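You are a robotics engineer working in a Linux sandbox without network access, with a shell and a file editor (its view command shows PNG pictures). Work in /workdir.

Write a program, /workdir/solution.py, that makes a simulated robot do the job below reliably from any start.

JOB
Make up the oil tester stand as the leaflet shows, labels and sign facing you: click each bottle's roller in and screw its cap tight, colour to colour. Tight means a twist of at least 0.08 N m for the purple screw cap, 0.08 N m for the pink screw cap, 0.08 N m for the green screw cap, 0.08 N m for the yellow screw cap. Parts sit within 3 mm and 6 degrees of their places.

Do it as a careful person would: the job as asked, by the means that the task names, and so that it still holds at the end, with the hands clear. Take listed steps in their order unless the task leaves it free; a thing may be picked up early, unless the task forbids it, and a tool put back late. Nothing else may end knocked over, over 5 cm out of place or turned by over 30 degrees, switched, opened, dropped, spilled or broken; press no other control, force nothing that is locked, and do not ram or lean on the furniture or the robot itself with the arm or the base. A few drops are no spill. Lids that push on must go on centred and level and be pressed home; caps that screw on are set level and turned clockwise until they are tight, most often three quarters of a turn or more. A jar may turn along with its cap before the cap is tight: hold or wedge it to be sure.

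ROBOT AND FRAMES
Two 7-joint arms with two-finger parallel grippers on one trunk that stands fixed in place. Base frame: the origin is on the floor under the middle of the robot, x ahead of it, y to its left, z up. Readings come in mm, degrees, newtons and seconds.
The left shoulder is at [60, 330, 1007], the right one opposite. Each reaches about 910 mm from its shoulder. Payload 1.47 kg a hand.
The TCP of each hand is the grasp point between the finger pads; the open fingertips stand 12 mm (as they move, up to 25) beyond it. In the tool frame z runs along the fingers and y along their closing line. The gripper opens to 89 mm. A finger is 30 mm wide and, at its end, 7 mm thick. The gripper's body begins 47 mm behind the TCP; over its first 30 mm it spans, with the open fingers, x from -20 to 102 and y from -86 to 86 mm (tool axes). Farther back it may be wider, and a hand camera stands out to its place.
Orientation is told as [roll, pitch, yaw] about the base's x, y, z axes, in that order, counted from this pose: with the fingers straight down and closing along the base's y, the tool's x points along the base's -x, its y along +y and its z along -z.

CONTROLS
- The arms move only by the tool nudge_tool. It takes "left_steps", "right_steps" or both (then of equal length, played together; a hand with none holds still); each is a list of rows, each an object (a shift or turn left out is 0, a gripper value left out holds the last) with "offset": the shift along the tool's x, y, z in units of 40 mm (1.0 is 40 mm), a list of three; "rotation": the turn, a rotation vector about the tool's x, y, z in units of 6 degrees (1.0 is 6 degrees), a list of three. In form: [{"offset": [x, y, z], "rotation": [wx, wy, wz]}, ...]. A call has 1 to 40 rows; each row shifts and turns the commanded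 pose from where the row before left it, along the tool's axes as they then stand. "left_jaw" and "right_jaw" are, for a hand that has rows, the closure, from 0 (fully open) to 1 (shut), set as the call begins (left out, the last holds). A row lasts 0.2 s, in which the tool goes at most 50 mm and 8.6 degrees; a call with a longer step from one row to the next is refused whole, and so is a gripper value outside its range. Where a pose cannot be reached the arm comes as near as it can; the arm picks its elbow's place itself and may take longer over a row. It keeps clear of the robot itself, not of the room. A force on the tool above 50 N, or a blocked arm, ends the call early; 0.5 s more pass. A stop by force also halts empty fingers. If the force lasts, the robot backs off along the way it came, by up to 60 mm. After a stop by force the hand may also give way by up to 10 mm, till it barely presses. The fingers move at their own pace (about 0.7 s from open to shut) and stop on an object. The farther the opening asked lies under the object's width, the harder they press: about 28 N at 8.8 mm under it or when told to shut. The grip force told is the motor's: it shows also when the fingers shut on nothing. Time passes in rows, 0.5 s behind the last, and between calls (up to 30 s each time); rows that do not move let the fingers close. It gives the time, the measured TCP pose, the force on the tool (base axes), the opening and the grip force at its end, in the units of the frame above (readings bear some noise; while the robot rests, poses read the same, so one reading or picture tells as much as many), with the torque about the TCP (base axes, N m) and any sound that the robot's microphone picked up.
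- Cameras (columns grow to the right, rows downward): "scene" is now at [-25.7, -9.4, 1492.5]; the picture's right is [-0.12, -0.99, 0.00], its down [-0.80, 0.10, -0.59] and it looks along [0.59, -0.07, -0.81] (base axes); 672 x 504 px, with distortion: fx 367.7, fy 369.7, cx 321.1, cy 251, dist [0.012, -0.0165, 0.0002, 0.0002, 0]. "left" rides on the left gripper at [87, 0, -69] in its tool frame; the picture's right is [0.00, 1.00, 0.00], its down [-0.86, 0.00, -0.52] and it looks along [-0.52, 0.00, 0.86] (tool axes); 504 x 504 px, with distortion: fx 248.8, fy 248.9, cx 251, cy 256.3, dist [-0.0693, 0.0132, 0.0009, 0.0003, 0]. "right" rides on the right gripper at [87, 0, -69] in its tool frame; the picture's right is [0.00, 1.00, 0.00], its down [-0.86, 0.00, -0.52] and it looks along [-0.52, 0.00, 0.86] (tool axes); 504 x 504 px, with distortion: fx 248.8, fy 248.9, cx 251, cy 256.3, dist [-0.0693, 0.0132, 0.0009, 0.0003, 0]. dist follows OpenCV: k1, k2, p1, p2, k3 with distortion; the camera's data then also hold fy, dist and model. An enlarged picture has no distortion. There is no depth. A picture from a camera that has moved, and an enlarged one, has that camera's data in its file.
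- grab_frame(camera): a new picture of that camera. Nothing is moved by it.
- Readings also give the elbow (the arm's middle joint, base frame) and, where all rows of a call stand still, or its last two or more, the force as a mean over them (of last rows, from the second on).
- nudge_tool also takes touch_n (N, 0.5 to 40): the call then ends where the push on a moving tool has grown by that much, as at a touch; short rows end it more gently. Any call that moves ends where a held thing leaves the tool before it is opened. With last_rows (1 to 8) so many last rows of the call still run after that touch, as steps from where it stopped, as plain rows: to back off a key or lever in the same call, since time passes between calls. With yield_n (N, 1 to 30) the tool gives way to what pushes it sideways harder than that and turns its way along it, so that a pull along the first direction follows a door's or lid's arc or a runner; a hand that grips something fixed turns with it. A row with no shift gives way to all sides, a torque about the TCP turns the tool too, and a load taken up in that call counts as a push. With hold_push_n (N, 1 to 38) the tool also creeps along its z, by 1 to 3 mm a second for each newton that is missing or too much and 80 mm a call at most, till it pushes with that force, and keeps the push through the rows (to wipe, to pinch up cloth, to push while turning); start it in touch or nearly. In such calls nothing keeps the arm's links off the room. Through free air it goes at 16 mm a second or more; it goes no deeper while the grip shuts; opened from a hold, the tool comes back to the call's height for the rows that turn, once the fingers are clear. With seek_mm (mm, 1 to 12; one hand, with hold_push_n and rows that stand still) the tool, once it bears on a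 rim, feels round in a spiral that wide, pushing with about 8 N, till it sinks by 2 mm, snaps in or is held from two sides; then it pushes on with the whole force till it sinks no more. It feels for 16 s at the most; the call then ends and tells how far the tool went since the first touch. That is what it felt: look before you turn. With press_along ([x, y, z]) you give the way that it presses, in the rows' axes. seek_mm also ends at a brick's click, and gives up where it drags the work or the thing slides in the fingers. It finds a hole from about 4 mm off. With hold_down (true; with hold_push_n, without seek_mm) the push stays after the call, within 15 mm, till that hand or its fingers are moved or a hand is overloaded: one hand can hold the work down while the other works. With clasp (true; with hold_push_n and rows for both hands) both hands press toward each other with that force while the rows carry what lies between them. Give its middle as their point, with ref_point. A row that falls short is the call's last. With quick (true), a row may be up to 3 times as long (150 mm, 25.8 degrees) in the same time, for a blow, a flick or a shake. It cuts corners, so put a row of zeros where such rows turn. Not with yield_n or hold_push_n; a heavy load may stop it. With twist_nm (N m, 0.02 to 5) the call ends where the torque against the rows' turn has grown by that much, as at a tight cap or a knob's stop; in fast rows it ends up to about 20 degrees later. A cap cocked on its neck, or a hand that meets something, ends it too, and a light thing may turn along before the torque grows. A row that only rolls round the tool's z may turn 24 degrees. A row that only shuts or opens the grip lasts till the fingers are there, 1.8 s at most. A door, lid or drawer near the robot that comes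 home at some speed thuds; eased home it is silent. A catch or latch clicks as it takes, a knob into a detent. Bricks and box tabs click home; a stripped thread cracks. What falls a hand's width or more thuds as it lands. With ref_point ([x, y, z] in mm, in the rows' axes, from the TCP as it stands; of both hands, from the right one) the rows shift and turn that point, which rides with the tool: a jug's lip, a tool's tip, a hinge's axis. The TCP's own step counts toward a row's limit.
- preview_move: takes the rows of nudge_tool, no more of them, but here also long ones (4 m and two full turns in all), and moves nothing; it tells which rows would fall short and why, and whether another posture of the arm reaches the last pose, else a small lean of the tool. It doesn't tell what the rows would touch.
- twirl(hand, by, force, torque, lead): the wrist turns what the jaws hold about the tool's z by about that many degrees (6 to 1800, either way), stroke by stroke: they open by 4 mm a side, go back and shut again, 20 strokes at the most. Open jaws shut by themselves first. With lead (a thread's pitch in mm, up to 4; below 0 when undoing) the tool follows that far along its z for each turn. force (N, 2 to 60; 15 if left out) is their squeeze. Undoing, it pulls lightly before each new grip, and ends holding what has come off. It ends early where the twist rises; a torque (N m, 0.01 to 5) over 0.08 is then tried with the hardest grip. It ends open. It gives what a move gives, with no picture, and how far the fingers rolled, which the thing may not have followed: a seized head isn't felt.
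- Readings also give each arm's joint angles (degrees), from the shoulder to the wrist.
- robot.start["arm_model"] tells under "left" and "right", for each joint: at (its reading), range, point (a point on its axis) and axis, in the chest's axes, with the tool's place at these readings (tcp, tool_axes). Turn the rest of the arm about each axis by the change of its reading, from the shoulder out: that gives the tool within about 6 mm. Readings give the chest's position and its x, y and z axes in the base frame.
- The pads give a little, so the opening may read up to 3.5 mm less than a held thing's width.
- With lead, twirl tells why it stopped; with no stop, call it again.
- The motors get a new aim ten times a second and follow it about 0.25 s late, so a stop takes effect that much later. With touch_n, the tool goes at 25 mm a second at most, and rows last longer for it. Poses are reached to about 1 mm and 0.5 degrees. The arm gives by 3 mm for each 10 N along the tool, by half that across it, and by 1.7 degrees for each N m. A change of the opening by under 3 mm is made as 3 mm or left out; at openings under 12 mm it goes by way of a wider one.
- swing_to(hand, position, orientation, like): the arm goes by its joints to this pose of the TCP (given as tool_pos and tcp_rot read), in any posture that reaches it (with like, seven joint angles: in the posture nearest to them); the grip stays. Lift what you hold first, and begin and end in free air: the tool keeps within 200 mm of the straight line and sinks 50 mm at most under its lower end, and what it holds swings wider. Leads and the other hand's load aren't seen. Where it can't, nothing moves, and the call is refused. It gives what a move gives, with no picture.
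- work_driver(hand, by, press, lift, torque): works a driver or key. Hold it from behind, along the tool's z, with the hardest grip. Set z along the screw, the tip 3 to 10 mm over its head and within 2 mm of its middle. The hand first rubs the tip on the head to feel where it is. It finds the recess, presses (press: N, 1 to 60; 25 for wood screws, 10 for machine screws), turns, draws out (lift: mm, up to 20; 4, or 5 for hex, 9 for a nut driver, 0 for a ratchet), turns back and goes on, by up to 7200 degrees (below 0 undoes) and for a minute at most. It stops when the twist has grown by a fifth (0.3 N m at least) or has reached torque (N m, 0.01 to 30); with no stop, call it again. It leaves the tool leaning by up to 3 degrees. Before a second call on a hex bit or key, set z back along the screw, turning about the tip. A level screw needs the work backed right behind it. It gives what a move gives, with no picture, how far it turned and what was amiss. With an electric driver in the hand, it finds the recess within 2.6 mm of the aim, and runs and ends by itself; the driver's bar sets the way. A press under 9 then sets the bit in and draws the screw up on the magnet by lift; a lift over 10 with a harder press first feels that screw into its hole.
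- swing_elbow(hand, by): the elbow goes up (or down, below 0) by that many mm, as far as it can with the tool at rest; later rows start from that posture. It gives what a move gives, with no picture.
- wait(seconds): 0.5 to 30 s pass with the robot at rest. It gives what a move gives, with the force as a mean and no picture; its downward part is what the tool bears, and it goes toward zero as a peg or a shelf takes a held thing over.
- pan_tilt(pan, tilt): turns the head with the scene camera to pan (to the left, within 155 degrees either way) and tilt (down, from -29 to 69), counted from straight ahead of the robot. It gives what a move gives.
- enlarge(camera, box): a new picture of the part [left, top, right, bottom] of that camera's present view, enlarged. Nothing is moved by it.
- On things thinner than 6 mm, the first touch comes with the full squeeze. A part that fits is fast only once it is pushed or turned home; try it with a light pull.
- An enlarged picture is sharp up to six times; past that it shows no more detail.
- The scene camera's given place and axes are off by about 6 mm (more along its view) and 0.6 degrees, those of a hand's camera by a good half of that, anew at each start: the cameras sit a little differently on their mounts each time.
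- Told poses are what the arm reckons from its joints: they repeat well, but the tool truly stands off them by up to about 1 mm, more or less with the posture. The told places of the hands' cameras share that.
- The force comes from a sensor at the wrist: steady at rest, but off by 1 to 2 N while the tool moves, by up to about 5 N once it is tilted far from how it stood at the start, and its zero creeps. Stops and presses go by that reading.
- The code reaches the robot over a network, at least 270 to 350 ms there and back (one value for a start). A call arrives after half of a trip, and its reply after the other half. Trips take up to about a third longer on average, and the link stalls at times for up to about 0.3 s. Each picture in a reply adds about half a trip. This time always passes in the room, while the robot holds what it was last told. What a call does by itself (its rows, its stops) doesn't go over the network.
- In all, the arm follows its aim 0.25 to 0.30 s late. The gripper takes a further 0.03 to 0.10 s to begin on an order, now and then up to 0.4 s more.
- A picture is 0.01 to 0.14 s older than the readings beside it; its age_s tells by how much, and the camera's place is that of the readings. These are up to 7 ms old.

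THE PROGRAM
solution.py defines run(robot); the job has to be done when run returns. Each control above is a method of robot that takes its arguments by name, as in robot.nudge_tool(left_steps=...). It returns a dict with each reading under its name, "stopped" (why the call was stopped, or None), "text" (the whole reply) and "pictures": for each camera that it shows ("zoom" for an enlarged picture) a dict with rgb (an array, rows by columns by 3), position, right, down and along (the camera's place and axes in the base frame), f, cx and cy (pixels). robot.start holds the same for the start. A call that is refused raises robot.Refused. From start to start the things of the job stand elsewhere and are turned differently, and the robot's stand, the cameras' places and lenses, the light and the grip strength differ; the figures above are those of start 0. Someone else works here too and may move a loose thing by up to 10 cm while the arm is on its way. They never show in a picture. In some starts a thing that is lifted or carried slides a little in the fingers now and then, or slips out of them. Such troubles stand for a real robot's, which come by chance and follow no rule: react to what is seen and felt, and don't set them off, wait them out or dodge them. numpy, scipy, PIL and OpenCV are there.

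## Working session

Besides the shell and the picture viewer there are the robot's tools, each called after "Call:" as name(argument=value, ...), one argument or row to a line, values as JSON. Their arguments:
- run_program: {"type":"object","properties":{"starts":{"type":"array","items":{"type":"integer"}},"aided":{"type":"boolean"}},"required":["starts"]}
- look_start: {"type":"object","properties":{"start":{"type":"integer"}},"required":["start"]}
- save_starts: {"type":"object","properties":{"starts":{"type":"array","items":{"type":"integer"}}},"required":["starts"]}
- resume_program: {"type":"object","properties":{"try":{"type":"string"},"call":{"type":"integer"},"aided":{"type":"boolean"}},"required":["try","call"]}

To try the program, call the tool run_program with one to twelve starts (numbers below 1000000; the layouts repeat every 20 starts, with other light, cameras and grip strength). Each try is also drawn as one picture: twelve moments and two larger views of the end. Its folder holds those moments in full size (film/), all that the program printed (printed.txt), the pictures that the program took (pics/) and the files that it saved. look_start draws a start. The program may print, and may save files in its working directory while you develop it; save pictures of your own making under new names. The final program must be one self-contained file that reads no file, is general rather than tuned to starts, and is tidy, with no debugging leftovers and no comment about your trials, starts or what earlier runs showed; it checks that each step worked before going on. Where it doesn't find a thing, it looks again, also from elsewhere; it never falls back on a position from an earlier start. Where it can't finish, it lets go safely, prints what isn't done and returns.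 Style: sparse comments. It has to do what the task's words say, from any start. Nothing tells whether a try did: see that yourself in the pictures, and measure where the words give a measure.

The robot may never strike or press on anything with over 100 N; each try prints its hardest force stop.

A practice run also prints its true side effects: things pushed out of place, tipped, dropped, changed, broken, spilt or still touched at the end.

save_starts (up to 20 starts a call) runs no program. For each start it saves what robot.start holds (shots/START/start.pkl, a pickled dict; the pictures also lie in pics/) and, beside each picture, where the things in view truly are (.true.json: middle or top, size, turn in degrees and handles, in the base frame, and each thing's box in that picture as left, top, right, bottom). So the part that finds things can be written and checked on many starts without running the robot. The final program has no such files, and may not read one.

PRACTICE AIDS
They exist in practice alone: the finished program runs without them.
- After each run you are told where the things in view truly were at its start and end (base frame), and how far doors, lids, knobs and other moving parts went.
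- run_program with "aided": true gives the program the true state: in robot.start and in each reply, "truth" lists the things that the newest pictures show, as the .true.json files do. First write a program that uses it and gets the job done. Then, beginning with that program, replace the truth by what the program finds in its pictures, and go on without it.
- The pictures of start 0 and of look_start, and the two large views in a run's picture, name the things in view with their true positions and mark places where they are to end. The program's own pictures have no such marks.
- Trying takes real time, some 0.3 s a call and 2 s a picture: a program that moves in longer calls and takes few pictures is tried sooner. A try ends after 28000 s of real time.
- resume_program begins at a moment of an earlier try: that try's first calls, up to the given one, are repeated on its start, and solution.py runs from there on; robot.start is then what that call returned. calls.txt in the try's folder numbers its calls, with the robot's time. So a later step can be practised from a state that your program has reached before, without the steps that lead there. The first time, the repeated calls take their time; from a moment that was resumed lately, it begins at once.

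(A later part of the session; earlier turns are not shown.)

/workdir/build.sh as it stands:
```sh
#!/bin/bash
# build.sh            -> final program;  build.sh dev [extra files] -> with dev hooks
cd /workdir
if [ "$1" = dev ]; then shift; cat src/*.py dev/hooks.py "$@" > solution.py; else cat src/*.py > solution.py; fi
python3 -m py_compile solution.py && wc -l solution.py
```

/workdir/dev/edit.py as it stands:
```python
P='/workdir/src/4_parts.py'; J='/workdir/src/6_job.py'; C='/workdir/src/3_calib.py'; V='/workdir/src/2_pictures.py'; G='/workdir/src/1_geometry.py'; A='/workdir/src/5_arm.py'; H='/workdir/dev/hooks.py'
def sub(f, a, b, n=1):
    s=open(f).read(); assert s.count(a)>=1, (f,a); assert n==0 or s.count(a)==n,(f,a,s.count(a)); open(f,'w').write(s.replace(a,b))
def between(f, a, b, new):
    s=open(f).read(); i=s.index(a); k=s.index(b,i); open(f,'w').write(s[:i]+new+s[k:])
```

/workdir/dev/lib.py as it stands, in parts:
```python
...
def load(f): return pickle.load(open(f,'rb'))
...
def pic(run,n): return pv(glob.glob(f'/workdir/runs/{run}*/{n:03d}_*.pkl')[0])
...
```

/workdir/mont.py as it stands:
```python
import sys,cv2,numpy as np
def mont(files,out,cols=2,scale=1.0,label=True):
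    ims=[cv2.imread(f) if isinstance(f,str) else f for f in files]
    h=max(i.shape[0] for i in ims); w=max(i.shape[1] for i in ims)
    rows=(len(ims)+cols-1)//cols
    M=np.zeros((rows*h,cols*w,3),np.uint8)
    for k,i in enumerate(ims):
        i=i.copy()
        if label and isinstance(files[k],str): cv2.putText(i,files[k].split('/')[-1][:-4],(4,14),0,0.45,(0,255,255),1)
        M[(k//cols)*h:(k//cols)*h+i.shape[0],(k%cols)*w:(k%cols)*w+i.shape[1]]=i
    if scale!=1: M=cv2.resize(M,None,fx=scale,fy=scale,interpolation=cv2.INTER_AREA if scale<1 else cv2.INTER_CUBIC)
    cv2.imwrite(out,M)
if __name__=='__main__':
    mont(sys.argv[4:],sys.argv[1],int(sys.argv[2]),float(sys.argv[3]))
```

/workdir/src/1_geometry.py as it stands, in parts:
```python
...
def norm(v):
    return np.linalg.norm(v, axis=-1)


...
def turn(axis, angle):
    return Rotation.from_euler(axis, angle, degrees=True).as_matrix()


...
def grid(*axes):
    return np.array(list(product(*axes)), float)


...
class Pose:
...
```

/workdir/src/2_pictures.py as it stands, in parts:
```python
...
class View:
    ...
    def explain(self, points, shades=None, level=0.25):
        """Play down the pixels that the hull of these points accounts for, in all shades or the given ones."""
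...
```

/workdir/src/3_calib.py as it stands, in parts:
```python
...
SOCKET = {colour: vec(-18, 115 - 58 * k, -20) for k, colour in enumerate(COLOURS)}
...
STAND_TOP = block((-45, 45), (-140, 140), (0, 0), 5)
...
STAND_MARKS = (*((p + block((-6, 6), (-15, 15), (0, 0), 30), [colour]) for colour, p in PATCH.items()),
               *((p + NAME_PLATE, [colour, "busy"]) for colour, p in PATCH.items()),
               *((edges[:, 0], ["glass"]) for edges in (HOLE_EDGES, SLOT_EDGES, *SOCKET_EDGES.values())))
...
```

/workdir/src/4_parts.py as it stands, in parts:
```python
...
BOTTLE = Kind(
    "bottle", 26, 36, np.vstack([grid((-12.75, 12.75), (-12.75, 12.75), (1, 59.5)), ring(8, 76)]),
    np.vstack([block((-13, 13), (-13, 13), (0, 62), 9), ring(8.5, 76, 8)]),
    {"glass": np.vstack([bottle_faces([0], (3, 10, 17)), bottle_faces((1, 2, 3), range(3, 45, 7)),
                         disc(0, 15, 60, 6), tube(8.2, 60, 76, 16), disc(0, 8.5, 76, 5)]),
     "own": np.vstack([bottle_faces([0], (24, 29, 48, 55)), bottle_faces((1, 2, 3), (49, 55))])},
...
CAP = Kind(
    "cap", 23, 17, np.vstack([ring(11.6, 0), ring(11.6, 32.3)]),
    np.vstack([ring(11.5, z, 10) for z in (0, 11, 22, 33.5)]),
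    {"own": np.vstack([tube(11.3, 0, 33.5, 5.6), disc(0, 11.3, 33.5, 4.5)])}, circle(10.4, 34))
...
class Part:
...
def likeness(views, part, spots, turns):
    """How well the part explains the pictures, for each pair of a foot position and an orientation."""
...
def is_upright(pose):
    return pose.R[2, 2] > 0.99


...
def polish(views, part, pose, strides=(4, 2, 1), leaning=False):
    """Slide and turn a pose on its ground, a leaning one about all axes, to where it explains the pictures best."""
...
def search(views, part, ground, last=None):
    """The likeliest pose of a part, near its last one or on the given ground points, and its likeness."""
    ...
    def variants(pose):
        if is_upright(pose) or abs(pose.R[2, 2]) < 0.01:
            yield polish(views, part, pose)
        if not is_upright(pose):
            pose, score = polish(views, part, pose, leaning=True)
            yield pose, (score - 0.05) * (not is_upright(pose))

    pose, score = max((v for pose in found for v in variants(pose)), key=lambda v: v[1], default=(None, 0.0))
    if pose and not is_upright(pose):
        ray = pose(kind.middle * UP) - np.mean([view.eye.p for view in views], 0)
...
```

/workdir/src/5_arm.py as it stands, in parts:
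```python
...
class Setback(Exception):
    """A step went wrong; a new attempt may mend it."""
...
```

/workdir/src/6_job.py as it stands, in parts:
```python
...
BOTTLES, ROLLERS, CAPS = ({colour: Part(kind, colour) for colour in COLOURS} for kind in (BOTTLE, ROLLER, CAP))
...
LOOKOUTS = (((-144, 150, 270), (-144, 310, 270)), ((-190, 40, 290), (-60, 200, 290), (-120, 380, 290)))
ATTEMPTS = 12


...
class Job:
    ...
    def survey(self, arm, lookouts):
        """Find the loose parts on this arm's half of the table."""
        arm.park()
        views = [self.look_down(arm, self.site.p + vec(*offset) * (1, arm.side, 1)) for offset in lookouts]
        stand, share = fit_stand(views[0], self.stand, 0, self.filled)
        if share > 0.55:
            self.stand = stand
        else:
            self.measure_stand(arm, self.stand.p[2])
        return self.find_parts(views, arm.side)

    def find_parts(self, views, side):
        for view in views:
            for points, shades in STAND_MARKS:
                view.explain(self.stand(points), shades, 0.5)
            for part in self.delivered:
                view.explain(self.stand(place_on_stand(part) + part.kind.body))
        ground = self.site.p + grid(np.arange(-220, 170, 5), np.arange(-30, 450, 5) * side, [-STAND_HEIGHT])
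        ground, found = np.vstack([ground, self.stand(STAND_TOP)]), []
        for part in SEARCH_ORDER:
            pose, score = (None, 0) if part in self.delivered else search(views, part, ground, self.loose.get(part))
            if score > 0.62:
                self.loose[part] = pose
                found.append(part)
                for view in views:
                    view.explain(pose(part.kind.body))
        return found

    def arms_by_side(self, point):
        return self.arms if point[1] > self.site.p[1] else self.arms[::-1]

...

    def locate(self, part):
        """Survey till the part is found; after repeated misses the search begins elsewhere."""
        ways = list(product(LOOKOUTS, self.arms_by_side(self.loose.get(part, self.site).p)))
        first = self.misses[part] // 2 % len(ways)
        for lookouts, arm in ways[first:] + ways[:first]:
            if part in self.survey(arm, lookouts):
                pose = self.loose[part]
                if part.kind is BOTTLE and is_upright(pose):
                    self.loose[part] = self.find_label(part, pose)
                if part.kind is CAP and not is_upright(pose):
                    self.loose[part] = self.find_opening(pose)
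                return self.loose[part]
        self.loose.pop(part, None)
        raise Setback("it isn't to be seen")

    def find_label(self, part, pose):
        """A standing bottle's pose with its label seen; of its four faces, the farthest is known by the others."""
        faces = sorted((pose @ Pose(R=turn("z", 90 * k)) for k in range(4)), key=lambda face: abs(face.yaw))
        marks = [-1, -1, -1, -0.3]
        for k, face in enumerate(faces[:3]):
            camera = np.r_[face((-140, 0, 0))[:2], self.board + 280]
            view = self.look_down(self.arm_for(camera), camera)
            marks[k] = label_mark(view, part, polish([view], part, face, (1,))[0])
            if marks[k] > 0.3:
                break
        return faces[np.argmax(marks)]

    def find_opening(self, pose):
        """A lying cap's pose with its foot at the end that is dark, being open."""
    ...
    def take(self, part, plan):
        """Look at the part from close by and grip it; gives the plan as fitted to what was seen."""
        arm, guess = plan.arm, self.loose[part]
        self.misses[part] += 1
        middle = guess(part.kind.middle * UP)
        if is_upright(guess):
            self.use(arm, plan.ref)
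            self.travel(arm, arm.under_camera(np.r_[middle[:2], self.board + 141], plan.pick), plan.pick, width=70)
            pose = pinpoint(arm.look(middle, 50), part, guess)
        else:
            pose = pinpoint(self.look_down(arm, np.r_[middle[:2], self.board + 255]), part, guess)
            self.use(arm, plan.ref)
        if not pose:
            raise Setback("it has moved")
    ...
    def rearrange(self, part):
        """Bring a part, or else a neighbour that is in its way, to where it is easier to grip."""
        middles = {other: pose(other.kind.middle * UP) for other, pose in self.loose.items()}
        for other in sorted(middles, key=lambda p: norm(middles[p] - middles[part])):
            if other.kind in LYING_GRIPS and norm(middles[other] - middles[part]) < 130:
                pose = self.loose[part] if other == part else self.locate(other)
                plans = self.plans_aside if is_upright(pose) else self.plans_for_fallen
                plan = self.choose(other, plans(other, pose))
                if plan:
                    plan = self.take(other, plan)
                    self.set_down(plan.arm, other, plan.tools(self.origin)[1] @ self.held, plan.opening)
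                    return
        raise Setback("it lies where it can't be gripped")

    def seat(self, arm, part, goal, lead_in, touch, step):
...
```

```bash
cd /workdir/dev && cat > x2.py <<'E'
from lib import *
P=BOTTLES['yellow']
def prep(run,ns):
    vs=[pic(run,n) for n in ns]; st=vs[0].stand
    for v in vs:
        for points,shades in STAND_MARKS: v.explain(st(points),shades,0.5)
        for c in ('purple','pink','green'): v.explain(st(SOCKET[c]+BOTTLE.body))
    return vs,st
for run,sets,true in (('046_start86',((78,79),(82,83,84)),lambda st:Pose((627,101,st.p[2]-30),turn('z',90))),('046_start80',((79,80),(81,82)),lambda st:Pose((687,-49,st.p[2]),turn('z',0)))):
  for ns in sets:
    vs,st=prep(run,ns)
    p=true(st)
    print(run,ns,[v.eye.p.round() for v in vs])
    print('  true',likeness(vs,P,p.p[None],p.R[None]))
    for k in range(4):
        q,s=polish(vs,P,p@Pose(R=turn('z',90*k)));print('   ',k,q.p,round(q.yaw),round(s,2))
    for side in (1,-1):
        ground=st.p+grid(np.arange(-220,170,5),np.arange(-30,450,5)*side,[-30]);ground=np.vstack([ground,st(STAND_TOP)])
        q,s=search(vs,P,ground);print('  search',side,q and (q.p,q.R[:,2]),s)
print(STAND_TOP.min(0),STAND_TOP.max(0))
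E
python3 x2.py
```

```text
046_start86 (78, 79) [array([ 587.,  159., 1046.]), array([ 588.,  318., 1045.])]
  true [0.54]
    0 [628.   101.   747.48] 92 0.56
    1 [628.   101.   747.48] -178 0.56
    2 [628.   101.   747.48] -88 0.32
    3 [628.   101.   747.48] 4 0.49
  search 1 (array([627.77, 100.39, 747.48]), array([0., 0., 1.])) 0.5615201711378648
  search -1 None 0.0
046_start86 (82, 83, 84) [array([ 542.,   48., 1067.]), array([ 671.,  208., 1066.]), array([ 611.,  387., 1066.])]
  true [0.52]
    0 [627.   100.   747.48] 92 0.56
    1 [627.   101.   747.48] -178 0.56
    2 [627.   100.   747.48] -88 0.51
    3 [627.   100.   747.48] 2 0.53
  search 1 (array([627.7 , 100.87, 747.48]), array([0., 0., 1.])) 0.5634119483512748
  search -1 (array([ 743.43, -118.  ,  756.44]), array([-0.49,  0.41,  0.77])) 0.5220310620793795
046_start80 (79, 80) [array([ 591.,  160., 1044.]), array([ 591.,  320., 1044.])]
  true [-0.]
    0 [687.  -49.  778.2] 8 0.0
    1 [687.  -49.  778.2] 98 0.0
    2 [687.  -49.  778.2] -172 0.0
    3 [687.  -49.  778.2] -82 0.0
  search 1 None 0.0
  search -1 None 0.0
046_start80 (81, 82) [array([ 590., -139., 1056.]), array([ 590., -298., 1055.])]
  true [0.49]
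    0 [687.  -49.  778.2] 4 0.51
    1 [687.  -49.  778.2] 94 0.45
    2 [687.  -49.  778.2] -176 0.56
    3 [687.  -49.  778.2] -86 0.54
  search 1 (array([701.61, -52.91, 781.21]), array([-0.27,  0.06,  0.96])) 0.5650367172251851
  search -1 (array([722.04, -44.14, 752.67]), array([-0.36,  0.09,  0.93])) 0.6416719026897618
[ -45. -140.    0.] [ 45. 140.   0.]
```

```bash
cd /workdir/dev && cat hooks.py | head -120; python3 - <<'E'
import pickle,os
if os.path.exists('/tmp/w5.pkl'):
    R=pickle.load(open('/tmp/w5.pkl','rb'))
    print([ (r[0],r[2],r[4],r[8],r[6],r[7]) for r in R if r[3] and r[4] and 3<r[4]<45])
E
sed -n 50,80p w5.py
```

```text
# ======== dev hooks
import pickle, time, traceback
np.set_printoptions(precision=1, suppress=True, linewidth=200)
DEV = dict(n=0, tag='', job=None, truth=None, log=open('log.txt', 'w'), moves=open('moves.txt', 'w'))
def L(*a): print(*a, file=DEV['log'], flush=True)
class Spy:
    def __init__(s, r): s._r = r; s.start = r.start; s.Refused = r.Refused; s.calls = 0; s.t = 0
    def __getattr__(s, name):
        def f(**kw):
            s.calls += 1; r = getattr(s._r, name)(**kw); s.t = r.get('t', s.t)
            if name == 'enlarge':
                import sys
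                fr = sys._getframe(1); names = []
                while fr and len(names) < 5: names.append(fr.f_code.co_name); fr = fr.f_back
                tag = next(n for n in names if n not in ('picture', 'look', 'look_down', '<listcomp>'))
                d = dict(r['pictures']['zoom']); d['cam'] = kw['camera']; d['truth'] = r.get('truth'); DEV['truth'] = r.get('truth'); DEV['n'] += 1
                for a in DEV['job'].arms:
                    if a.hand == kw['camera']: d.update(corr=(a.correction.p, a.correction.R), mount=(a.mount.p, a.mount.R), balance=a.balance, state={k: v for k, v in a.readings.items() if k.startswith(a.hand)})
                j = DEV['job']; d['stand'] = j.stand and (j.stand.p, j.stand.R); d['held'] = j.held and (j.held.p, j.held.R)
                d['rgb'] = cv2.imencode('.png', d['rgb'])[1]
                pickle.dump(d, open('%03d_%s_%s.pkl' % (DEV['n'], DEV['tag'], tag), 'wb'))
            if name in ('nudge_tool', 'swing_to', 'swing_elbow'):
                import sys
                fr = sys._getframe(1); names = []
                while fr and len(names) < 7: names.append(fr.f_code.co_name); fr = fr.f_back
                for a in DEV['job'].arms:
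                    h = a.hand
                    if h + '_steps' in kw or kw.get('hand') == h:
                        T = Pose(r[h + '_tool_pos'], turn('xyz', r[h + '_tcp_rot']) @ FINGERS_DOWN); I = lambda x: vec(*x).round().astype(int)
                        print('c%d' % s.calls, h[0], DEV['tag'], '<'.join(n for n in names if n not in ('w', 'push', 'attempt', 'run')), T.p, I(angles_of(T.R)), 'S%.0f' % a.stretch(T), 'J', I(r[h + '_joint angles']), 'E', I(r[h + '_elbow']), 'w', r[h + '_gripper_width'], file=DEV['moves'], flush=True)
            if name == 'nudge_tool' and (r['stopped'] or r.get('heard')):
                h = 'left' if 'left_steps' in kw else 'right'
                L('   c%d t%.0f' % (s.calls, s.t), h[0], r[h + '_tool_pos'], r[h + '_tcp_rot'], 'F', r[h + '_force'], 'w', r[h + '_gripper_width'], (r['stopped'] or '')[:70], r.get('heard') or '')
            return r
        return f
def fmt(x):
    if isinstance(x, Pose): return f'P{x.p} yaw{x.yaw:.1f} axis{x.R[:, 2] * 57.3}'
    if isinstance(x, Plan): return f'plan {x.arm.hand} h{x.height} pick{vec(*x.pick)} place{vec(*x.place)} spot{x.spot} open{x.opening}'
    if isinstance(x, tuple): return ' '.join(fmt(y) for y in x)
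    if isinstance(x, float): return f'{x:.2f}'
    return '' if isinstance(x, (View, list)) else str(x)
def spy(owner, name, extra=None):
    g = globals(); f = g[name] if owner is None else getattr(owner, name)
    def w(*a, **k):
        try: r = f(*a, **k)
        except Setback as e:
            L(f'  {name} SETBACK {e}')
            if name in ('fit', 'put_up_sign') and owner and str(e) != 'DROP' and 'no room' not in str(e): DEV.setdefault('sb', []).append(f'[{DEV["tag"]} p{DEV["n"]}: {str(e).split("): ")[-1][:22]}]')
            raise
        L(f'  {name} c{DEV["job"].robot.calls} p{DEV["n"]}', fmt(r), extra(*a) if extra else ''); return r
    if owner is None: g[name] = w
    else: setattr(owner, name, w)
for n in ('pinpoint', 'fit_sign', 'label_mark'): spy(None, n)
spy(None, 'follow_slide', lambda v, p, e, *r: 'exp ' + fmt(e))
spy(Job, 'resume'); spy(Job, 'inspect')
for n in ('locate', 'choose', 'fit', 'put_up_sign', 'sight_place', 'screw', 'click', 'rearrange', 'find_label', 'find_opening'): spy(Job, n)
spy(Job, 'seat', lambda j, a, p, g, *r: f'rest {(a.tool @ j.held).p - g.p}')
spy(Job, 'survey', lambda j, *a: {str(p)[:2] + p.kind.name[0].upper(): q.p.round().astype(int).tolist() + ([] if is_upright(q) else ['L']) for p, q in j.loose.items()})
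spy(Arm, 'calibrate', lambda a: fmt(a.correction))
_attempt = Job.attempt
def attempt(self, part):
    DEV['tag'] = str(part).replace(' ', '-'); L('==', part, 't', self.robot.t, 'stand', fmt(self.stand)); return _attempt(self, part)
Job.attempt = attempt
def run(robot):
    for h in ('left', 'right'):
        if h not in robot.start.setdefault('pictures', {}): robot.start['pictures'][h] = robot.grab_frame(camera=h)['pictures'][h]
    t = time.time(); robot = Spy(robot); job = DEV['job'] = Job(robot)
    try: (globals().get('dev_main') or Job.run)(job)
    except Exception: print(traceback.format_exc()[-700:])
    print(*DEV.get('sb', [])[:7], '...%d' % len(DEV['sb']) if len(DEV.get('sb', [])) > 7 else '', f'end t{robot.t:.0f} calls {robot.calls} pics {DEV["n"]} real {time.time() - t:.0f}')
[('035_start45', 'sign', 5, 0, np.float64(0.83), np.float64(1.3)), ('035_start45', 'sign', 5, 0, np.float64(0.84), np.float64(1.3)), ('035_start45', 'sign', 5, 0, np.float64(0.84), np.float64(1.3)), ('035_start45', 'sign', 5, 0, np.float64(0.84), np.float64(1.3)), ('035_start45', 'sign', 5, 0, np.float64(0.85), np.float64(1.3)), ('035_start45', 'sign', 5, 0, np.float64(0.86), np.float64(1.3)), ('035_start45', 'sign', 5, 0, np.float64(0.85), np.float64(1.9)), ('035_start45', 'sign', 5, 0, np.float64(0.84), np.float64(1.3)), ('035_start45', 'sign', 5, 0, np.float64(0.84), np.float64(1.1)), ('035_start45', 'sign', 5, 0, np.float64(0.86), np.float64(1.3)), ('038_start53', 'sign', 5, 0, np.float64(0.88), np.float64(1.4)), ('038_start55', 'purple bottle', 35, 36, np.float64(0.78), np.float64(0.8))]
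    pickle.dump(R,open('/tmp/w5.pkl','wb'))
    print('time',np.percentile([r[-1] for r in R],[50,100]))
    for k in KIND:
        for name,sel in (('up',lambda t:t<=7),('flat',lambda t:87<=t<=93),('lean',lambda t:7<t<87 or t>93)):
            A=np.array([r[6:8] for r in R if r[3] and k in r[2] and sel(r[4])])
            if len(A): print(k,name,len(A),'score',np.percentile(A[:,0],[0,10,50]),'err',np.percentile(A[:,1],[50,90,100]))
        print(k,'absent max',max([r[6] for r in R if k in r[2] and r[7]>25],default=0))
    for r in R:
        if (r[3] and (r[6]<=.62 or r[7]>8 or abs(r[4]-r[8])>12)) or (r[6]>.62 and r[7]>25): print(*r[:-1])
```

```bash
cd /workdir && cp -r src /tmp/src_046 && cd dev && python3 - <<'E'
from edit import *
sub(V,'''            yield pose, (score - 0.05) * (not is_upright(pose))

    pose, score = max((v for pose in found for v in variants(pose)), key=lambda v: v[1], default=(None, 0.0))
''','''            # Leaning only a little, it would right itself.
            yield pose, (score - 0.05) * (pose.R[2, 2] < 0.9)

    pose, score = max((v for pose in found for v in variants(pose)), key=lambda v: v[1], default=(None, 0.0))
    if pose and last and is_upright(pose) and is_upright(last) and norm(pose.p - last.p) < 8:
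        return pose, score + 0.12
''') if False else None
print(P,J,C,V,G,A,H)
E
```

```text
/workdir/src/4_parts.py /workdir/src/6_job.py /workdir/src/3_calib.py /workdir/src/2_pictures.py /workdir/src/1_geometry.py /workdir/src/5_arm.py /workdir/dev/hooks.py
```

```bash
cd /workdir/dev && python3 - <<'E'
from edit import *
sub(P,'''            yield pose, (score - 0.05) * (not is_upright(pose))

    pose, score = max((v for pose in found for v in variants(pose)), key=lambda v: v[1], default=(None, 0.0))
''','''            # Leaning only a little, it would right itself.
            yield pose, (score - 0.05) * (pose.R[2, 2] < 0.9)

    pose, score = max((v for pose in found for v in variants(pose)), key=lambda v: v[1], default=(None, 0.0))
    if pose and last and is_upright(pose) and is_upright(last) and norm(pose.p - last.p) < 8:
        return pose, score + 0.1
''')
sub(J,'''ATTEMPTS = 12
''','''ATTEMPTS = 16
SURE, LIKELY = 0.62, 0.45  # likenesses
''')
sub(J,'''        """Find the loose parts on this arm's half of the table."""''','''        """Note the loose parts on this arm's half of the table; gives the best pose and likeness of each."""''')
sub(J,'''        ground, found = np.vstack([ground, self.stand(STAND_TOP)]), []
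        for part in SEARCH_ORDER:
            pose, score = (None, 0) if part in self.delivered else search(views, part, ground, self.loose.get(part))
            if score > 0.62:
                self.loose[part] = pose
                found.append(part)
                for view in views:
                    view.explain(pose(part.kind.body))
        return found
''','''        ground, found = np.vstack([ground, self.stand(STAND_TOP)]), {}
        for part in (part for part in SEARCH_ORDER if part not in self.delivered):
            pose, score = found[part] = search(views, part, ground, self.loose.get(part))
            if score > SURE:
                self.loose[part] = pose
                for view in views:
                    view.explain(pose(part.kind.body))
        return found
''')
between(J,'    def locate(self, part):','    def find_label(self','''    def locate(self, part):
        """Survey till the part is found; after repeated misses the search begins elsewhere."""
        ways = list(product(LOOKOUTS, self.arms_by_side(self.loose.get(part, self.site).p)))
        first, sightings = self.misses[part] // 2 % len(ways), []
        for lookouts, arm in ways[first:] + ways[:first]:
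            sightings.append(self.survey(arm, lookouts)[part])
            pose, score = max(sightings, key=lambda sighting: sighting[1])
            if score > SURE:
                break
        if score < LIKELY:
            self.loose.pop(part, None)
            raise Setback("it isn't to be seen")
        self.loose[part] = pose
        if part.kind is BOTTLE and is_upright(pose):
            self.loose[part] = self.find_label(part, pose)
        if part.kind is CAP and not is_upright(pose):
            self.loose[part] = self.find_opening(pose)
        return self.loose[part]

''')
sub(J,'''                    return
        raise Setback("it lies where it can't be gripped")''','''                    return
        self.misses[part] += 1
        raise Setback("it lies where it can't be gripped")''')
E
cat edit.py; grep -n "def locate" -A24 ../src/6_job.py; grep -n "self.locate\|self.survey" ../src/6_job.py
```

```text
P='/workdir/src/4_parts.py'; J='/workdir/src/6_job.py'; C='/workdir/src/3_calib.py'; V='/workdir/src/2_pictures.py'; G='/workdir/src/1_geometry.py'; A='/workdir/src/5_arm.py'; H='/workdir/dev/hooks.py'
def sub(f, a, b, n=1):
    s=open(f).read(); assert s.count(a)>=1, (f,a); assert n==0 or s.count(a)==n,(f,a,s.count(a)); open(f,'w').write(s.replace(a,b))
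def between(f, a, b, new):
    s=open(f).read(); i=s.index(a); k=s.index(b,i); open(f,'w').write(s[:i]+new+s[k:])
216:    def locate(self, part):
217-        """Survey till the part is found; after repeated misses the search begins elsewhere."""
218-        ways = list(product(LOOKOUTS, self.arms_by_side(self.loose.get(part, self.site).p)))
219-        first, sightings = self.misses[part] // 2 % len(ways), []
220-        for lookouts, arm in ways[first:] + ways[:first]:
221-            sightings.append(self.survey(arm, lookouts)[part])
222-            pose, score = max(sightings, key=lambda sighting: sighting[1])
223-            if score > SURE:
224-                break
225-        if score < LIKELY:
226-            self.loose.pop(part, None)
227-            raise Setback("it isn't to be seen")
228-        self.loose[part] = pose
229-        if part.kind is BOTTLE and is_upright(pose):
230-            self.loose[part] = self.find_label(part, pose)
231-        if part.kind is CAP and not is_upright(pose):
232-            self.loose[part] = self.find_opening(pose)
233-        return self.loose[part]
234-
235-    def find_label(self, part, pose):
236-        """A standing bottle's pose with its label seen; of its four faces, the farthest is known by the others."""
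237-        faces = sorted((pose @ Pose(R=turn("z", 90 * k)) for k in range(4)), key=lambda face: abs(face.yaw))
238-        marks = [-1, -1, -1, -0.3]
239-        for k, face in enumerate(faces[:3]):
240-            camera = np.r_[face((-140, 0, 0))[:2], self.board + 280]
171:            self.survey(arm, LOOKOUTS[0])
221:            sightings.append(self.survey(arm, lookouts)[part])
427:                pose = self.loose[part] if other == part else self.locate(other)
471:        pose = self.locate(part)
604:        pose = self.locate(part)
```

```bash
cd /workdir/dev && python3 - <<'E'
from edit import *
sub(J,'''        for part in (part for part in SEARCH_ORDER if part not in self.delivered):
            pose, score = found[part] = search(views, part, ground, self.loose.get(part))
''','''        for part in SEARCH_ORDER:
            pose, score = (None, 0) if part in self.delivered else search(views, part, ground, self.loose.get(part))
            found[part] = pose, score
''')
E
cd ../runs; for f in */log.txt; do grep -B0 -H "SETBACK" $f | grep -E "fit SETBACK|put_up_sign SETBACK" | grep -iE "left the|leaves|slip|held" | head -3; done | cut -c1-150 | head -40
```

```text
031_start9/log.txt:  fit SETBACK stopped in row 5 (left hand): the held thing left the tool; the commanded pose is now the measured one
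031_start9/log.txt:  put_up_sign SETBACK stopped in row 9 (left hand): the held thing left the tool; the commanded pose is now the measured one
032_start2/log.txt:  fit SETBACK stopped in row 4 (left hand): the held thing left the tool; the commanded pose is now the measured one
035_start44/log.txt:  fit SETBACK stopped in row 14 (right hand): the held thing left the tool; the commanded pose is now the measured one
035_start47/log.txt:  fit SETBACK stopped in row 3 (right hand): the held thing left the tool; the commanded pose is now the measured one
042_start60/log.txt:  fit SETBACK stopped in row 6 (left hand): the held thing left the tool; the commanded pose is now the measured one
042_start60/log.txt:  fit SETBACK stopped in row 12 (left hand): the held thing left the tool; the commanded pose is now the measured one
042_start60/log.txt:  fit SETBACK stopped in row 5 (left hand): the held thing left the tool; the commanded pose is now the measured one
044_start71/log.txt:  fit SETBACK stopped in row 5 (left hand): the held thing left the tool; the commanded pose is now the measured one
046_start85/log.txt:  fit SETBACK stopped in row 6 (left hand): the held thing left the tool; the commanded pose is now the measured one
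```

```bash
cd /workdir/dev && python3 x2.py | grep -E "search|^046" ; (timeout 570 python3 w5.py 2>&1 | tail -45)
```

```text
046_start86 (78, 79) [array([ 587.,  159., 1046.]), array([ 588.,  318., 1045.])]
  search 1 (array([627.77, 100.39, 747.48]), array([0., 0., 1.])) 0.5615201711378648
  search -1 None 0.0
046_start86 (82, 83, 84) [array([ 542.,   48., 1067.]), array([ 671.,  208., 1066.]), array([ 611.,  387., 1066.])]
  search 1 (array([627.7 , 100.87, 747.48]), array([0., 0., 1.])) 0.5634119483512748
  search -1 (array([ 743.43, -118.  ,  756.44]), array([-0.49,  0.41,  0.77])) 0.5220310620793795
046_start80 (79, 80) [array([ 591.,  160., 1044.]), array([ 591.,  320., 1044.])]
  search 1 None 0.0
  search -1 None 0.0
046_start80 (81, 82) [array([ 590., -139., 1056.]), array([ 590., -298., 1055.])]
  search 1 (array([686.91, -48.84, 778.2 ]), array([0., 0., 1.])) 0.5561812747642454
  search -1 (array([698.95, -38.88, 748.2 ]), array([0., 0., 1.])) 0.5306251310156784
roller absent max 0.43
cap up 287 score [0.77 0.92 0.97] err [1.1 1.9 7.7]
cap flat 17 score [0.87 0.95 0.99] err [1.4 2.2 2.4]
cap absent max 0.71
holder up 70 score [0.7  0.79 0.84] err [1.3  2.36 3.7 ]
holder flat 33 score [0.   0.74 0.9 ] err [  2.   6. 999.]
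holder lean 5 score [0.74 0.74 0.75] err [ 8.6  11.36 13.2 ]
holder absent max 0.78
sign up 76 score [0.76 0.84 0.92] err [ 1.5  2.6 10.1]
sign lean 6 score [0. 0. 0.] err [999. 999. 999.]
sign absent max 0.8
031_start13 168 sign True 104 [789, 255, 765] 0.0 999 None
031_start16 159 sign True 104 [788, 256, 765] 0.0 999 None
/031_start2 163 sign True 104 [789, 255, 765] 0.0 999 None
/031_start2 168 sign True 104 [789, 255, 765] 0.0 999 None
/031_start8 177 sign True 104 [789, 251, 765] 0.0 999 None
/031_start8 182 sign True 104 [789, 251, 765] 0.0 999 None
/032_start2 84 green bottle True 0 [739, 219, 787] 0.73 8.9 0
/032_start2 84 sign True 0 [809, 255, 813] 0.76 10.1 0
/032_start2 84 purple roller True 0 [602, 225, 764] 0.61 8.0 0
/032_start2 84 yellow roller True 0 [602, 280, 764] 0.48 7.9 0
/032_start2 139 purple bottle False 90 [805, 48, 762] 0.64 42.6 42
/032_start2 139 purple roller True 90 [811, 7, 762] 0.0 999 None
/032_start2 146 purple bottle False 90 [805, 48, 762] 0.83 33.6 38
/032_start2 146 purple roller True 90 [811, 7, 762] 0.78 5.9 0
/032_start2 153 purple bottle False 90 [805, 48, 762] 0.83 34.0 38
/032_start2 153 purple roller True 90 [811, 7, 762] 0.76 5.8 0
/032_start2 180 purple bottle True 90 [805, 48, 762] 0.77 68.8 52
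/032_start2 180 purple roller True 90 [811, 7, 762] 0.48 7.9 0
035_start42 29 holder True 101 [871, -246, 757] 0.74 8.6 90
035_start42 32 holder True 101 [871, -246, 757] 0.74 8.6 90
035_start42 133 holder True 100 [873, -246, 757] 0.75 8.6 90
035_start44 27 sign False 0 [810, 255, 813] 0.8 47.0 0
035_start44 428 holder True 90 [604, 43, 764] 0.59 40.1 42
035_start46 105 green bottle False 67 [737, 190, 775] 0.65 65.0 46
035_start46 228 holder True 101 [872, -244, 757] 0.8 13.2 68
042_start58 65 yellow bottle True 90 [627, 99, 762] 0.92 9.3 90
042_start60 40 purple bottle True 90 [643, -42, 762] 0.9 8.4 90
042_start61 32 purple bottle True 0 [628, -84, 787] 0.58 1.5 0
042_start61 133 holder True 90 [954, -296, 755] 0.78 25.5 62
042_start61 142 holder True 90 [954, -296, 755] 0.0 999 None
045_start78 37 green bottle True 90 [725, 200, 762] 0.65 9.2 100
045_start78 43 green bottle True 90 [647, 5, 762] 0.89 8.1 82
045_start83 29 pink bottle True 90 [723, -51, 792] 0.46 26.3 76
045_start83 29 pink cap False 0 [665, 220, 766] 0.71 251.6 90
```

```bash
cd /workdir && cat dev/sab2.py && ./build.sh dev dev/sab2.py
```

```text
# ======== dev: drop parts somewhere along the usual carry
SAB = dict(bottle=0.5, holder=0.6, cap=0, roller=0, sign=0)
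_travel = Job.travel
def travel(self, arm, point, angles, part=None, **options):
    import sys
    rng = DEV.setdefault('rng', np.random.default_rng(int(abs(self.robot.start['pictures']['scene']['position'][0]) * 1000)))
    if self.held and sys._getframe(1).f_code.co_name in ('fit', 'put_up_sign') and part not in DEV.setdefault('dropped', set()):
        DEV['dropped'].add(part)
        if rng.random() < SAB[part.kind.name]:
            real = arm.robot
            class Cut:
                Refused = real.Refused
                def nudge_tool(s, **kw):
                    key = arm.hand + '_steps'; rows = kw[key]; k = int(rng.integers(len(rows) // 2, len(rows) - 3))
                    real.nudge_tool(**{key: rows[:k]})
                    arm.readings = real.nudge_tool(**{key: rows[k:k + 2] + [{}], arm.hand + '_jaw': 1 - (arm.width + 10) / FULL_WIDTH})
                    arm.robot = real; arm.sync(); self.held = None
                    L('  SABOTAGE', part, k, len(rows), arm.tool.p); DEV.setdefault('sb', []).append(f'<{str(part)[:2]} {k}/{len(rows)}>')
                    raise Setback('DROP')
            arm.robot = Cut()
    return _travel(self, arm, point, angles, part, **options)
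Job.travel = travel
1678 solution.py
```

Call:
run_program(
  starts=[80,84,86,81],
  aided=true,
)

```text
start 80: the program ran to its end; ended at 2181 s after 971 calls; force stops 0; side effects: none; picture: runs/047_start80/film.png
truly, at the start (base frame, mm): calm blend bottle middle [732.0, -200.0, 787.0], turned -76.0 degrees; love blend bottle middle [735.0, -275.0, 787.0], turned -112.0 degrees; luck blend bottle middle [732.0, 220.0, 787.0], turned -99.0 degrees; joy blend bottle middle [735.0, 295.0, 787.0], turned -63.0 degrees; oil sign middle [809.0, 255.0, 813.0], turned -90.0 degrees; scent strip holder middle [802.0, -235.0, 788.0], turned 0.0 degrees; purple roller middle [602.0, 225.0, 764.0], turned 0.0 degrees; purple screw cap middle [665.0, -270.0, 766.0], turned 0.0 degrees; pink roller middle [602.0, -260.0, 764.0], turned 0.0 degrees; pink screw cap middle [665.0, 220.0, 766.0], turned 0.0 degrees; green roller middle [602.0, -205.0, 764.0], turned 0.0 degrees; green screw cap middle [665.0, 290.0, 766.0], turned 0.0 degrees; yellow roller middle [602.0, 280.0, 764.0], turned 0.0 degrees; yellow screw cap middle [665.0, -200.0, 766.0], turned 0.0 degrees; oil work board middle [702.0, 10.0, 753.0], turned -90.0 degrees; tester stand middle [737.0, 10.0, 764.0], turned -90.0 degrees
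truly, at the end (base frame, mm): calm blend bottle middle [722.0, 124.0, 797.0], turned -92.0 degrees; love blend bottle middle [722.0, 66.0, 797.0], turned -92.0 degrees; luck blend bottle middle [722.0, 8.0, 797.0], turned -93.0 degrees; joy blend bottle middle [722.0, -50.0, 797.0], turned -93.0 degrees; oil sign middle [778.0, 38.0, 825.0], turned -90.0 degrees; scent strip holder middle [735.0, -109.0, 804.0], turned 109.0 degrees; purple roller middle [722.0, 124.0, 839.0], turned -20.0 degrees; purple screw cap middle [722.0, 124.0, 839.0], turned 77.0 degrees; pink screw cap middle [722.0, 66.0, 839.0], turned 36.0 degrees; green screw cap middle [722.0, 8.0, 839.0], turned 32.0 degrees; yellow roller middle [722.0, -50.0, 839.0], turned -18.0 degrees; yellow screw cap middle [722.0, -50.0, 839.0], turned 80.0 degrees; moon t-shirt middle [785.0, 531.0, 775.0], its own corners (two of the hem, then the upper outer ends) [[810.0, 471.0, 741.0], [763.0, 522.0, 741.0], [797.0, 635.0, 742.0], [825.0, 555.0, 741.0]], the middle of its top edge [806.0, 547.0, 817.0], 17% lying open; oil work board middle [703.0, 10.0, 753.0], turned -90.0 degrees; tester stand middle [740.0, 9.0, 764.0], turned -90.0 degrees
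<pi 16/21> <gr 12/20> <ye 20/25> <ho 8/17>  end t2180 calls 971 pics 159 real 974

start 84: the program ran to its end; ended at 2059 s after 944 calls; force stops 0; side effects: none; picture: runs/047_start84/film.png
truly, at the start (base frame, mm): calm blend bottle middle [732.0, -200.0, 787.0], turned -76.0 degrees; love blend bottle middle [735.0, -275.0, 787.0], turned -112.0 degrees; luck blend bottle middle [732.0, 220.0, 787.0], turned -99.0 degrees; joy blend bottle middle [735.0, 295.0, 787.0], turned -63.0 degrees; oil sign middle [809.0, 255.0, 813.0], turned -90.0 degrees; scent strip holder middle [802.0, -235.0, 788.0], turned 0.0 degrees; purple roller middle [602.0, 225.0, 764.0], turned 0.0 degrees; purple screw cap middle [665.0, -270.0, 766.0], turned 0.0 degrees; pink roller middle [602.0, -260.0, 764.0], turned 0.0 degrees; pink screw cap middle [665.0, 220.0, 766.0], turned 0.0 degrees; green roller middle [602.0, -205.0, 764.0], turned 0.0 degrees; green screw cap middle [665.0, 290.0, 766.0], turned 0.0 degrees; yellow roller middle [602.0, 280.0, 764.0], turned 0.0 degrees; yellow screw cap middle [665.0, -200.0, 766.0], turned 0.0 degrees; oil work board middle [702.0, 10.0, 753.0], turned -90.0 degrees; tester stand middle [737.0, 10.0, 764.0], turned -90.0 degrees
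truly, at the end (base frame, mm): calm blend bottle middle [721.0, 125.0, 797.0], turned -92.0 degrees; love blend bottle middle [721.0, 67.0, 797.0], turned -92.0 degrees; luck blend bottle middle [721.0, 9.0, 797.0], turned -92.0 degrees; joy blend bottle middle [721.0, -49.0, 797.0], turned -93.0 degrees; oil sign middle [778.0, 37.0, 825.0], turned -90.0 degrees; scent strip holder middle [734.0, -109.0, 804.0], turned 75.0 degrees; purple roller middle [721.0, 125.0, 839.0], turned -19.0 degrees; purple screw cap middle [721.0, 125.0, 839.0], turned 77.0 degrees; pink screw cap middle [721.0, 67.0, 839.0], turned 36.0 degrees; green screw cap middle [721.0, 9.0, 839.0], turned 32.0 degrees; yellow roller middle [721.0, -49.0, 839.0], turned -33.0 degrees; yellow screw cap middle [721.0, -49.0, 839.0], turned 81.0 degrees; moon t-shirt middle [785.0, 531.0, 775.0], its own corners (two of the hem, then the upper outer ends) [[810.0, 471.0, 741.0], [763.0, 522.0, 741.0], [797.0, 635.0, 742.0], [825.0, 555.0, 741.0]], the middle of its top edge [806.0, 547.0, 817.0], 17% lying open; oil work board middle [703.0, 10.0, 753.0], turned -90.0 degrees; tester stand middle [739.0, 10.0, 764.0], turned -90.0 degrees
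<pu 11/20> [purple-bottle p22: it has moved] [purple-bottle p24: it lies where it can't] [purple-bottle p27: it has moved] [purple-bottle p30: it has moved] <pi 16/20> <gr 16/20> ...13 end t2059 calls 944 pics 170 real 977

start 86: the program ran to its end; ended at 2088 s after 970 calls; force stops 0; side effects: none; picture: runs/047_start86/film.png
truly, at the start (base frame, mm): calm blend bottle middle [732.0, -200.0, 787.0], turned -76.0 degrees; love blend bottle middle [735.0, -275.0, 787.0], turned -112.0 degrees; luck blend bottle middle [732.0, 220.0, 787.0], turned -99.0 degrees; joy blend bottle middle [735.0, 295.0, 787.0], turned -63.0 degrees; oil sign middle [809.0, 255.0, 813.0], turned -90.0 degrees; scent strip holder middle [802.0, -235.0, 788.0], turned 0.0 degrees; purple roller middle [602.0, 225.0, 764.0], turned 0.0 degrees; purple screw cap middle [665.0, -270.0, 766.0], turned 0.0 degrees; pink roller middle [602.0, -260.0, 764.0], turned 0.0 degrees; pink screw cap middle [665.0, 220.0, 766.0], turned 0.0 degrees; green roller middle [602.0, -205.0, 764.0], turned 0.0 degrees; green screw cap middle [665.0, 290.0, 766.0], turned 0.0 degrees; yellow roller middle [602.0, 280.0, 764.0], turned 0.0 degrees; yellow screw cap middle [665.0, -200.0, 766.0], turned 0.0 degrees; oil work board middle [702.0, 10.0, 753.0], turned -90.0 degrees; tester stand middle [737.0, 10.0, 764.0], turned -90.0 degrees
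truly, at the end (base frame, mm): calm blend bottle middle [721.0, 124.0, 797.0], turned -93.0 degrees; love blend bottle middle [721.0, 65.0, 797.0], turned -92.0 degrees; luck blend bottle middle [721.0, 8.0, 797.0], turned -92.0 degrees; joy blend bottle middle [721.0, -50.0, 797.0], turned -93.0 degrees; oil sign middle [777.0, 36.0, 825.0], turned -90.0 degrees; scent strip holder middle [734.0, -110.0, 804.0], turned -97.0 degrees; purple roller middle [721.0, 124.0, 839.0], turned -20.0 degrees; purple screw cap middle [721.0, 124.0, 839.0], turned 77.0 degrees; pink roller middle [721.0, 65.0, 839.0], turned 30.0 degrees; pink screw cap middle [721.0, 65.0, 839.0], turned 36.0 degrees; green roller middle [721.0, 8.0, 839.0], turned 25.0 degrees; green screw cap middle [721.0, 8.0, 839.0], turned 32.0 degrees; yellow roller middle [721.0, -50.0, 839.0], turned -32.0 degrees; yellow screw cap middle [721.0, -50.0, 839.0], turned 80.0 degrees; moon t-shirt middle [785.0, 531.0, 775.0], its own corners (two of the hem, then the upper outer ends) [[810.0, 471.0, 741.0], [763.0, 522.0, 741.0], [797.0, 635.0, 742.0], [825.0, 555.0, 741.0]], the middle of its top edge [806.0, 547.0, 817.0], 17% lying open; oil work board middle [703.0, 10.0, 753.0], turned -90.0 degrees
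<pu 16/20> <gr 12/20> <ye 16/25> <ho 13/17>  end t2088 calls 970 pics 156 real 972

start 81: the program ran to its end; ended at 1717 s after 803 calls; force stops 0; side effects: none; picture: runs/047_start81/film.png
truly, at the start (base frame, mm): calm blend bottle middle [732.0, -200.0, 787.0], turned -76.0 degrees; love blend bottle middle [735.0, -275.0, 787.0], turned -112.0 degrees; luck blend bottle middle [732.0, 220.0, 787.0], turned -99.0 degrees; joy blend bottle middle [735.0, 295.0, 787.0], turned -63.0 degrees; oil sign middle [809.0, 255.0, 813.0], turned -90.0 degrees; scent strip holder middle [802.0, -235.0, 788.0], turned 0.0 degrees; purple roller middle [602.0, 225.0, 764.0], turned 0.0 degrees; purple screw cap middle [665.0, -270.0, 766.0], turned 0.0 degrees; pink roller middle [602.0, -260.0, 764.0], turned 0.0 degrees; pink screw cap middle [665.0, 220.0, 766.0], turned 0.0 degrees; green roller middle [602.0, -205.0, 764.0], turned 0.0 degrees; green screw cap middle [665.0, 290.0, 766.0], turned 0.0 degrees; yellow roller middle [602.0, 280.0, 764.0], turned 0.0 degrees; yellow screw cap middle [665.0, -200.0, 766.0], turned 0.0 degrees; oil work board middle [702.0, 10.0, 753.0], turned -90.0 degrees
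truly, at the end (base frame, mm): calm blend bottle middle [721.0, 125.0, 797.0], turned -92.0 degrees; love blend bottle middle [720.0, 67.0, 797.0], turned -92.0 degrees; luck blend bottle middle [720.0, 9.0, 797.0], turned -93.0 degrees; joy blend bottle middle [720.0, -49.0, 797.0], turned -93.0 degrees; oil sign middle [777.0, 39.0, 825.0], turned -90.0 degrees; scent strip holder middle [733.0, -107.0, 804.0], turned 71.0 degrees; purple roller middle [721.0, 125.0, 839.0], turned -20.0 degrees; purple screw cap middle [721.0, 125.0, 839.0], turned 77.0 degrees; pink roller middle [720.0, 67.0, 839.0], turned 29.0 degrees; pink screw cap middle [720.0, 67.0, 839.0], turned 36.0 degrees; green roller middle [720.0, 9.0, 839.0], turned 25.0 degrees; green screw cap middle [720.0, 9.0, 839.0], turned 32.0 degrees; yellow roller middle [720.0, -49.0, 839.0], turned -32.0 degrees; yellow screw cap middle [720.0, -49.0, 839.0], turned 81.0 degrees; moon t-shirt middle [785.0, 531.0, 775.0], its own corners (two of the hem, then the upper outer ends) [[810.0, 471.0, 741.0], [763.0, 522.0, 741.0], [797.0, 635.0, 742.0], [825.0, 555.0, 741.0]], the middle of its top edge [806.0, 547.0, 817.0], 17% lying open; oil work board middle [702.0, 10.0, 753.0], turned -90.0 degrees
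<gr 10/20> <ye 18/25> <ho 11/17>  end t1716 calls 803 pics 131 real 769
```

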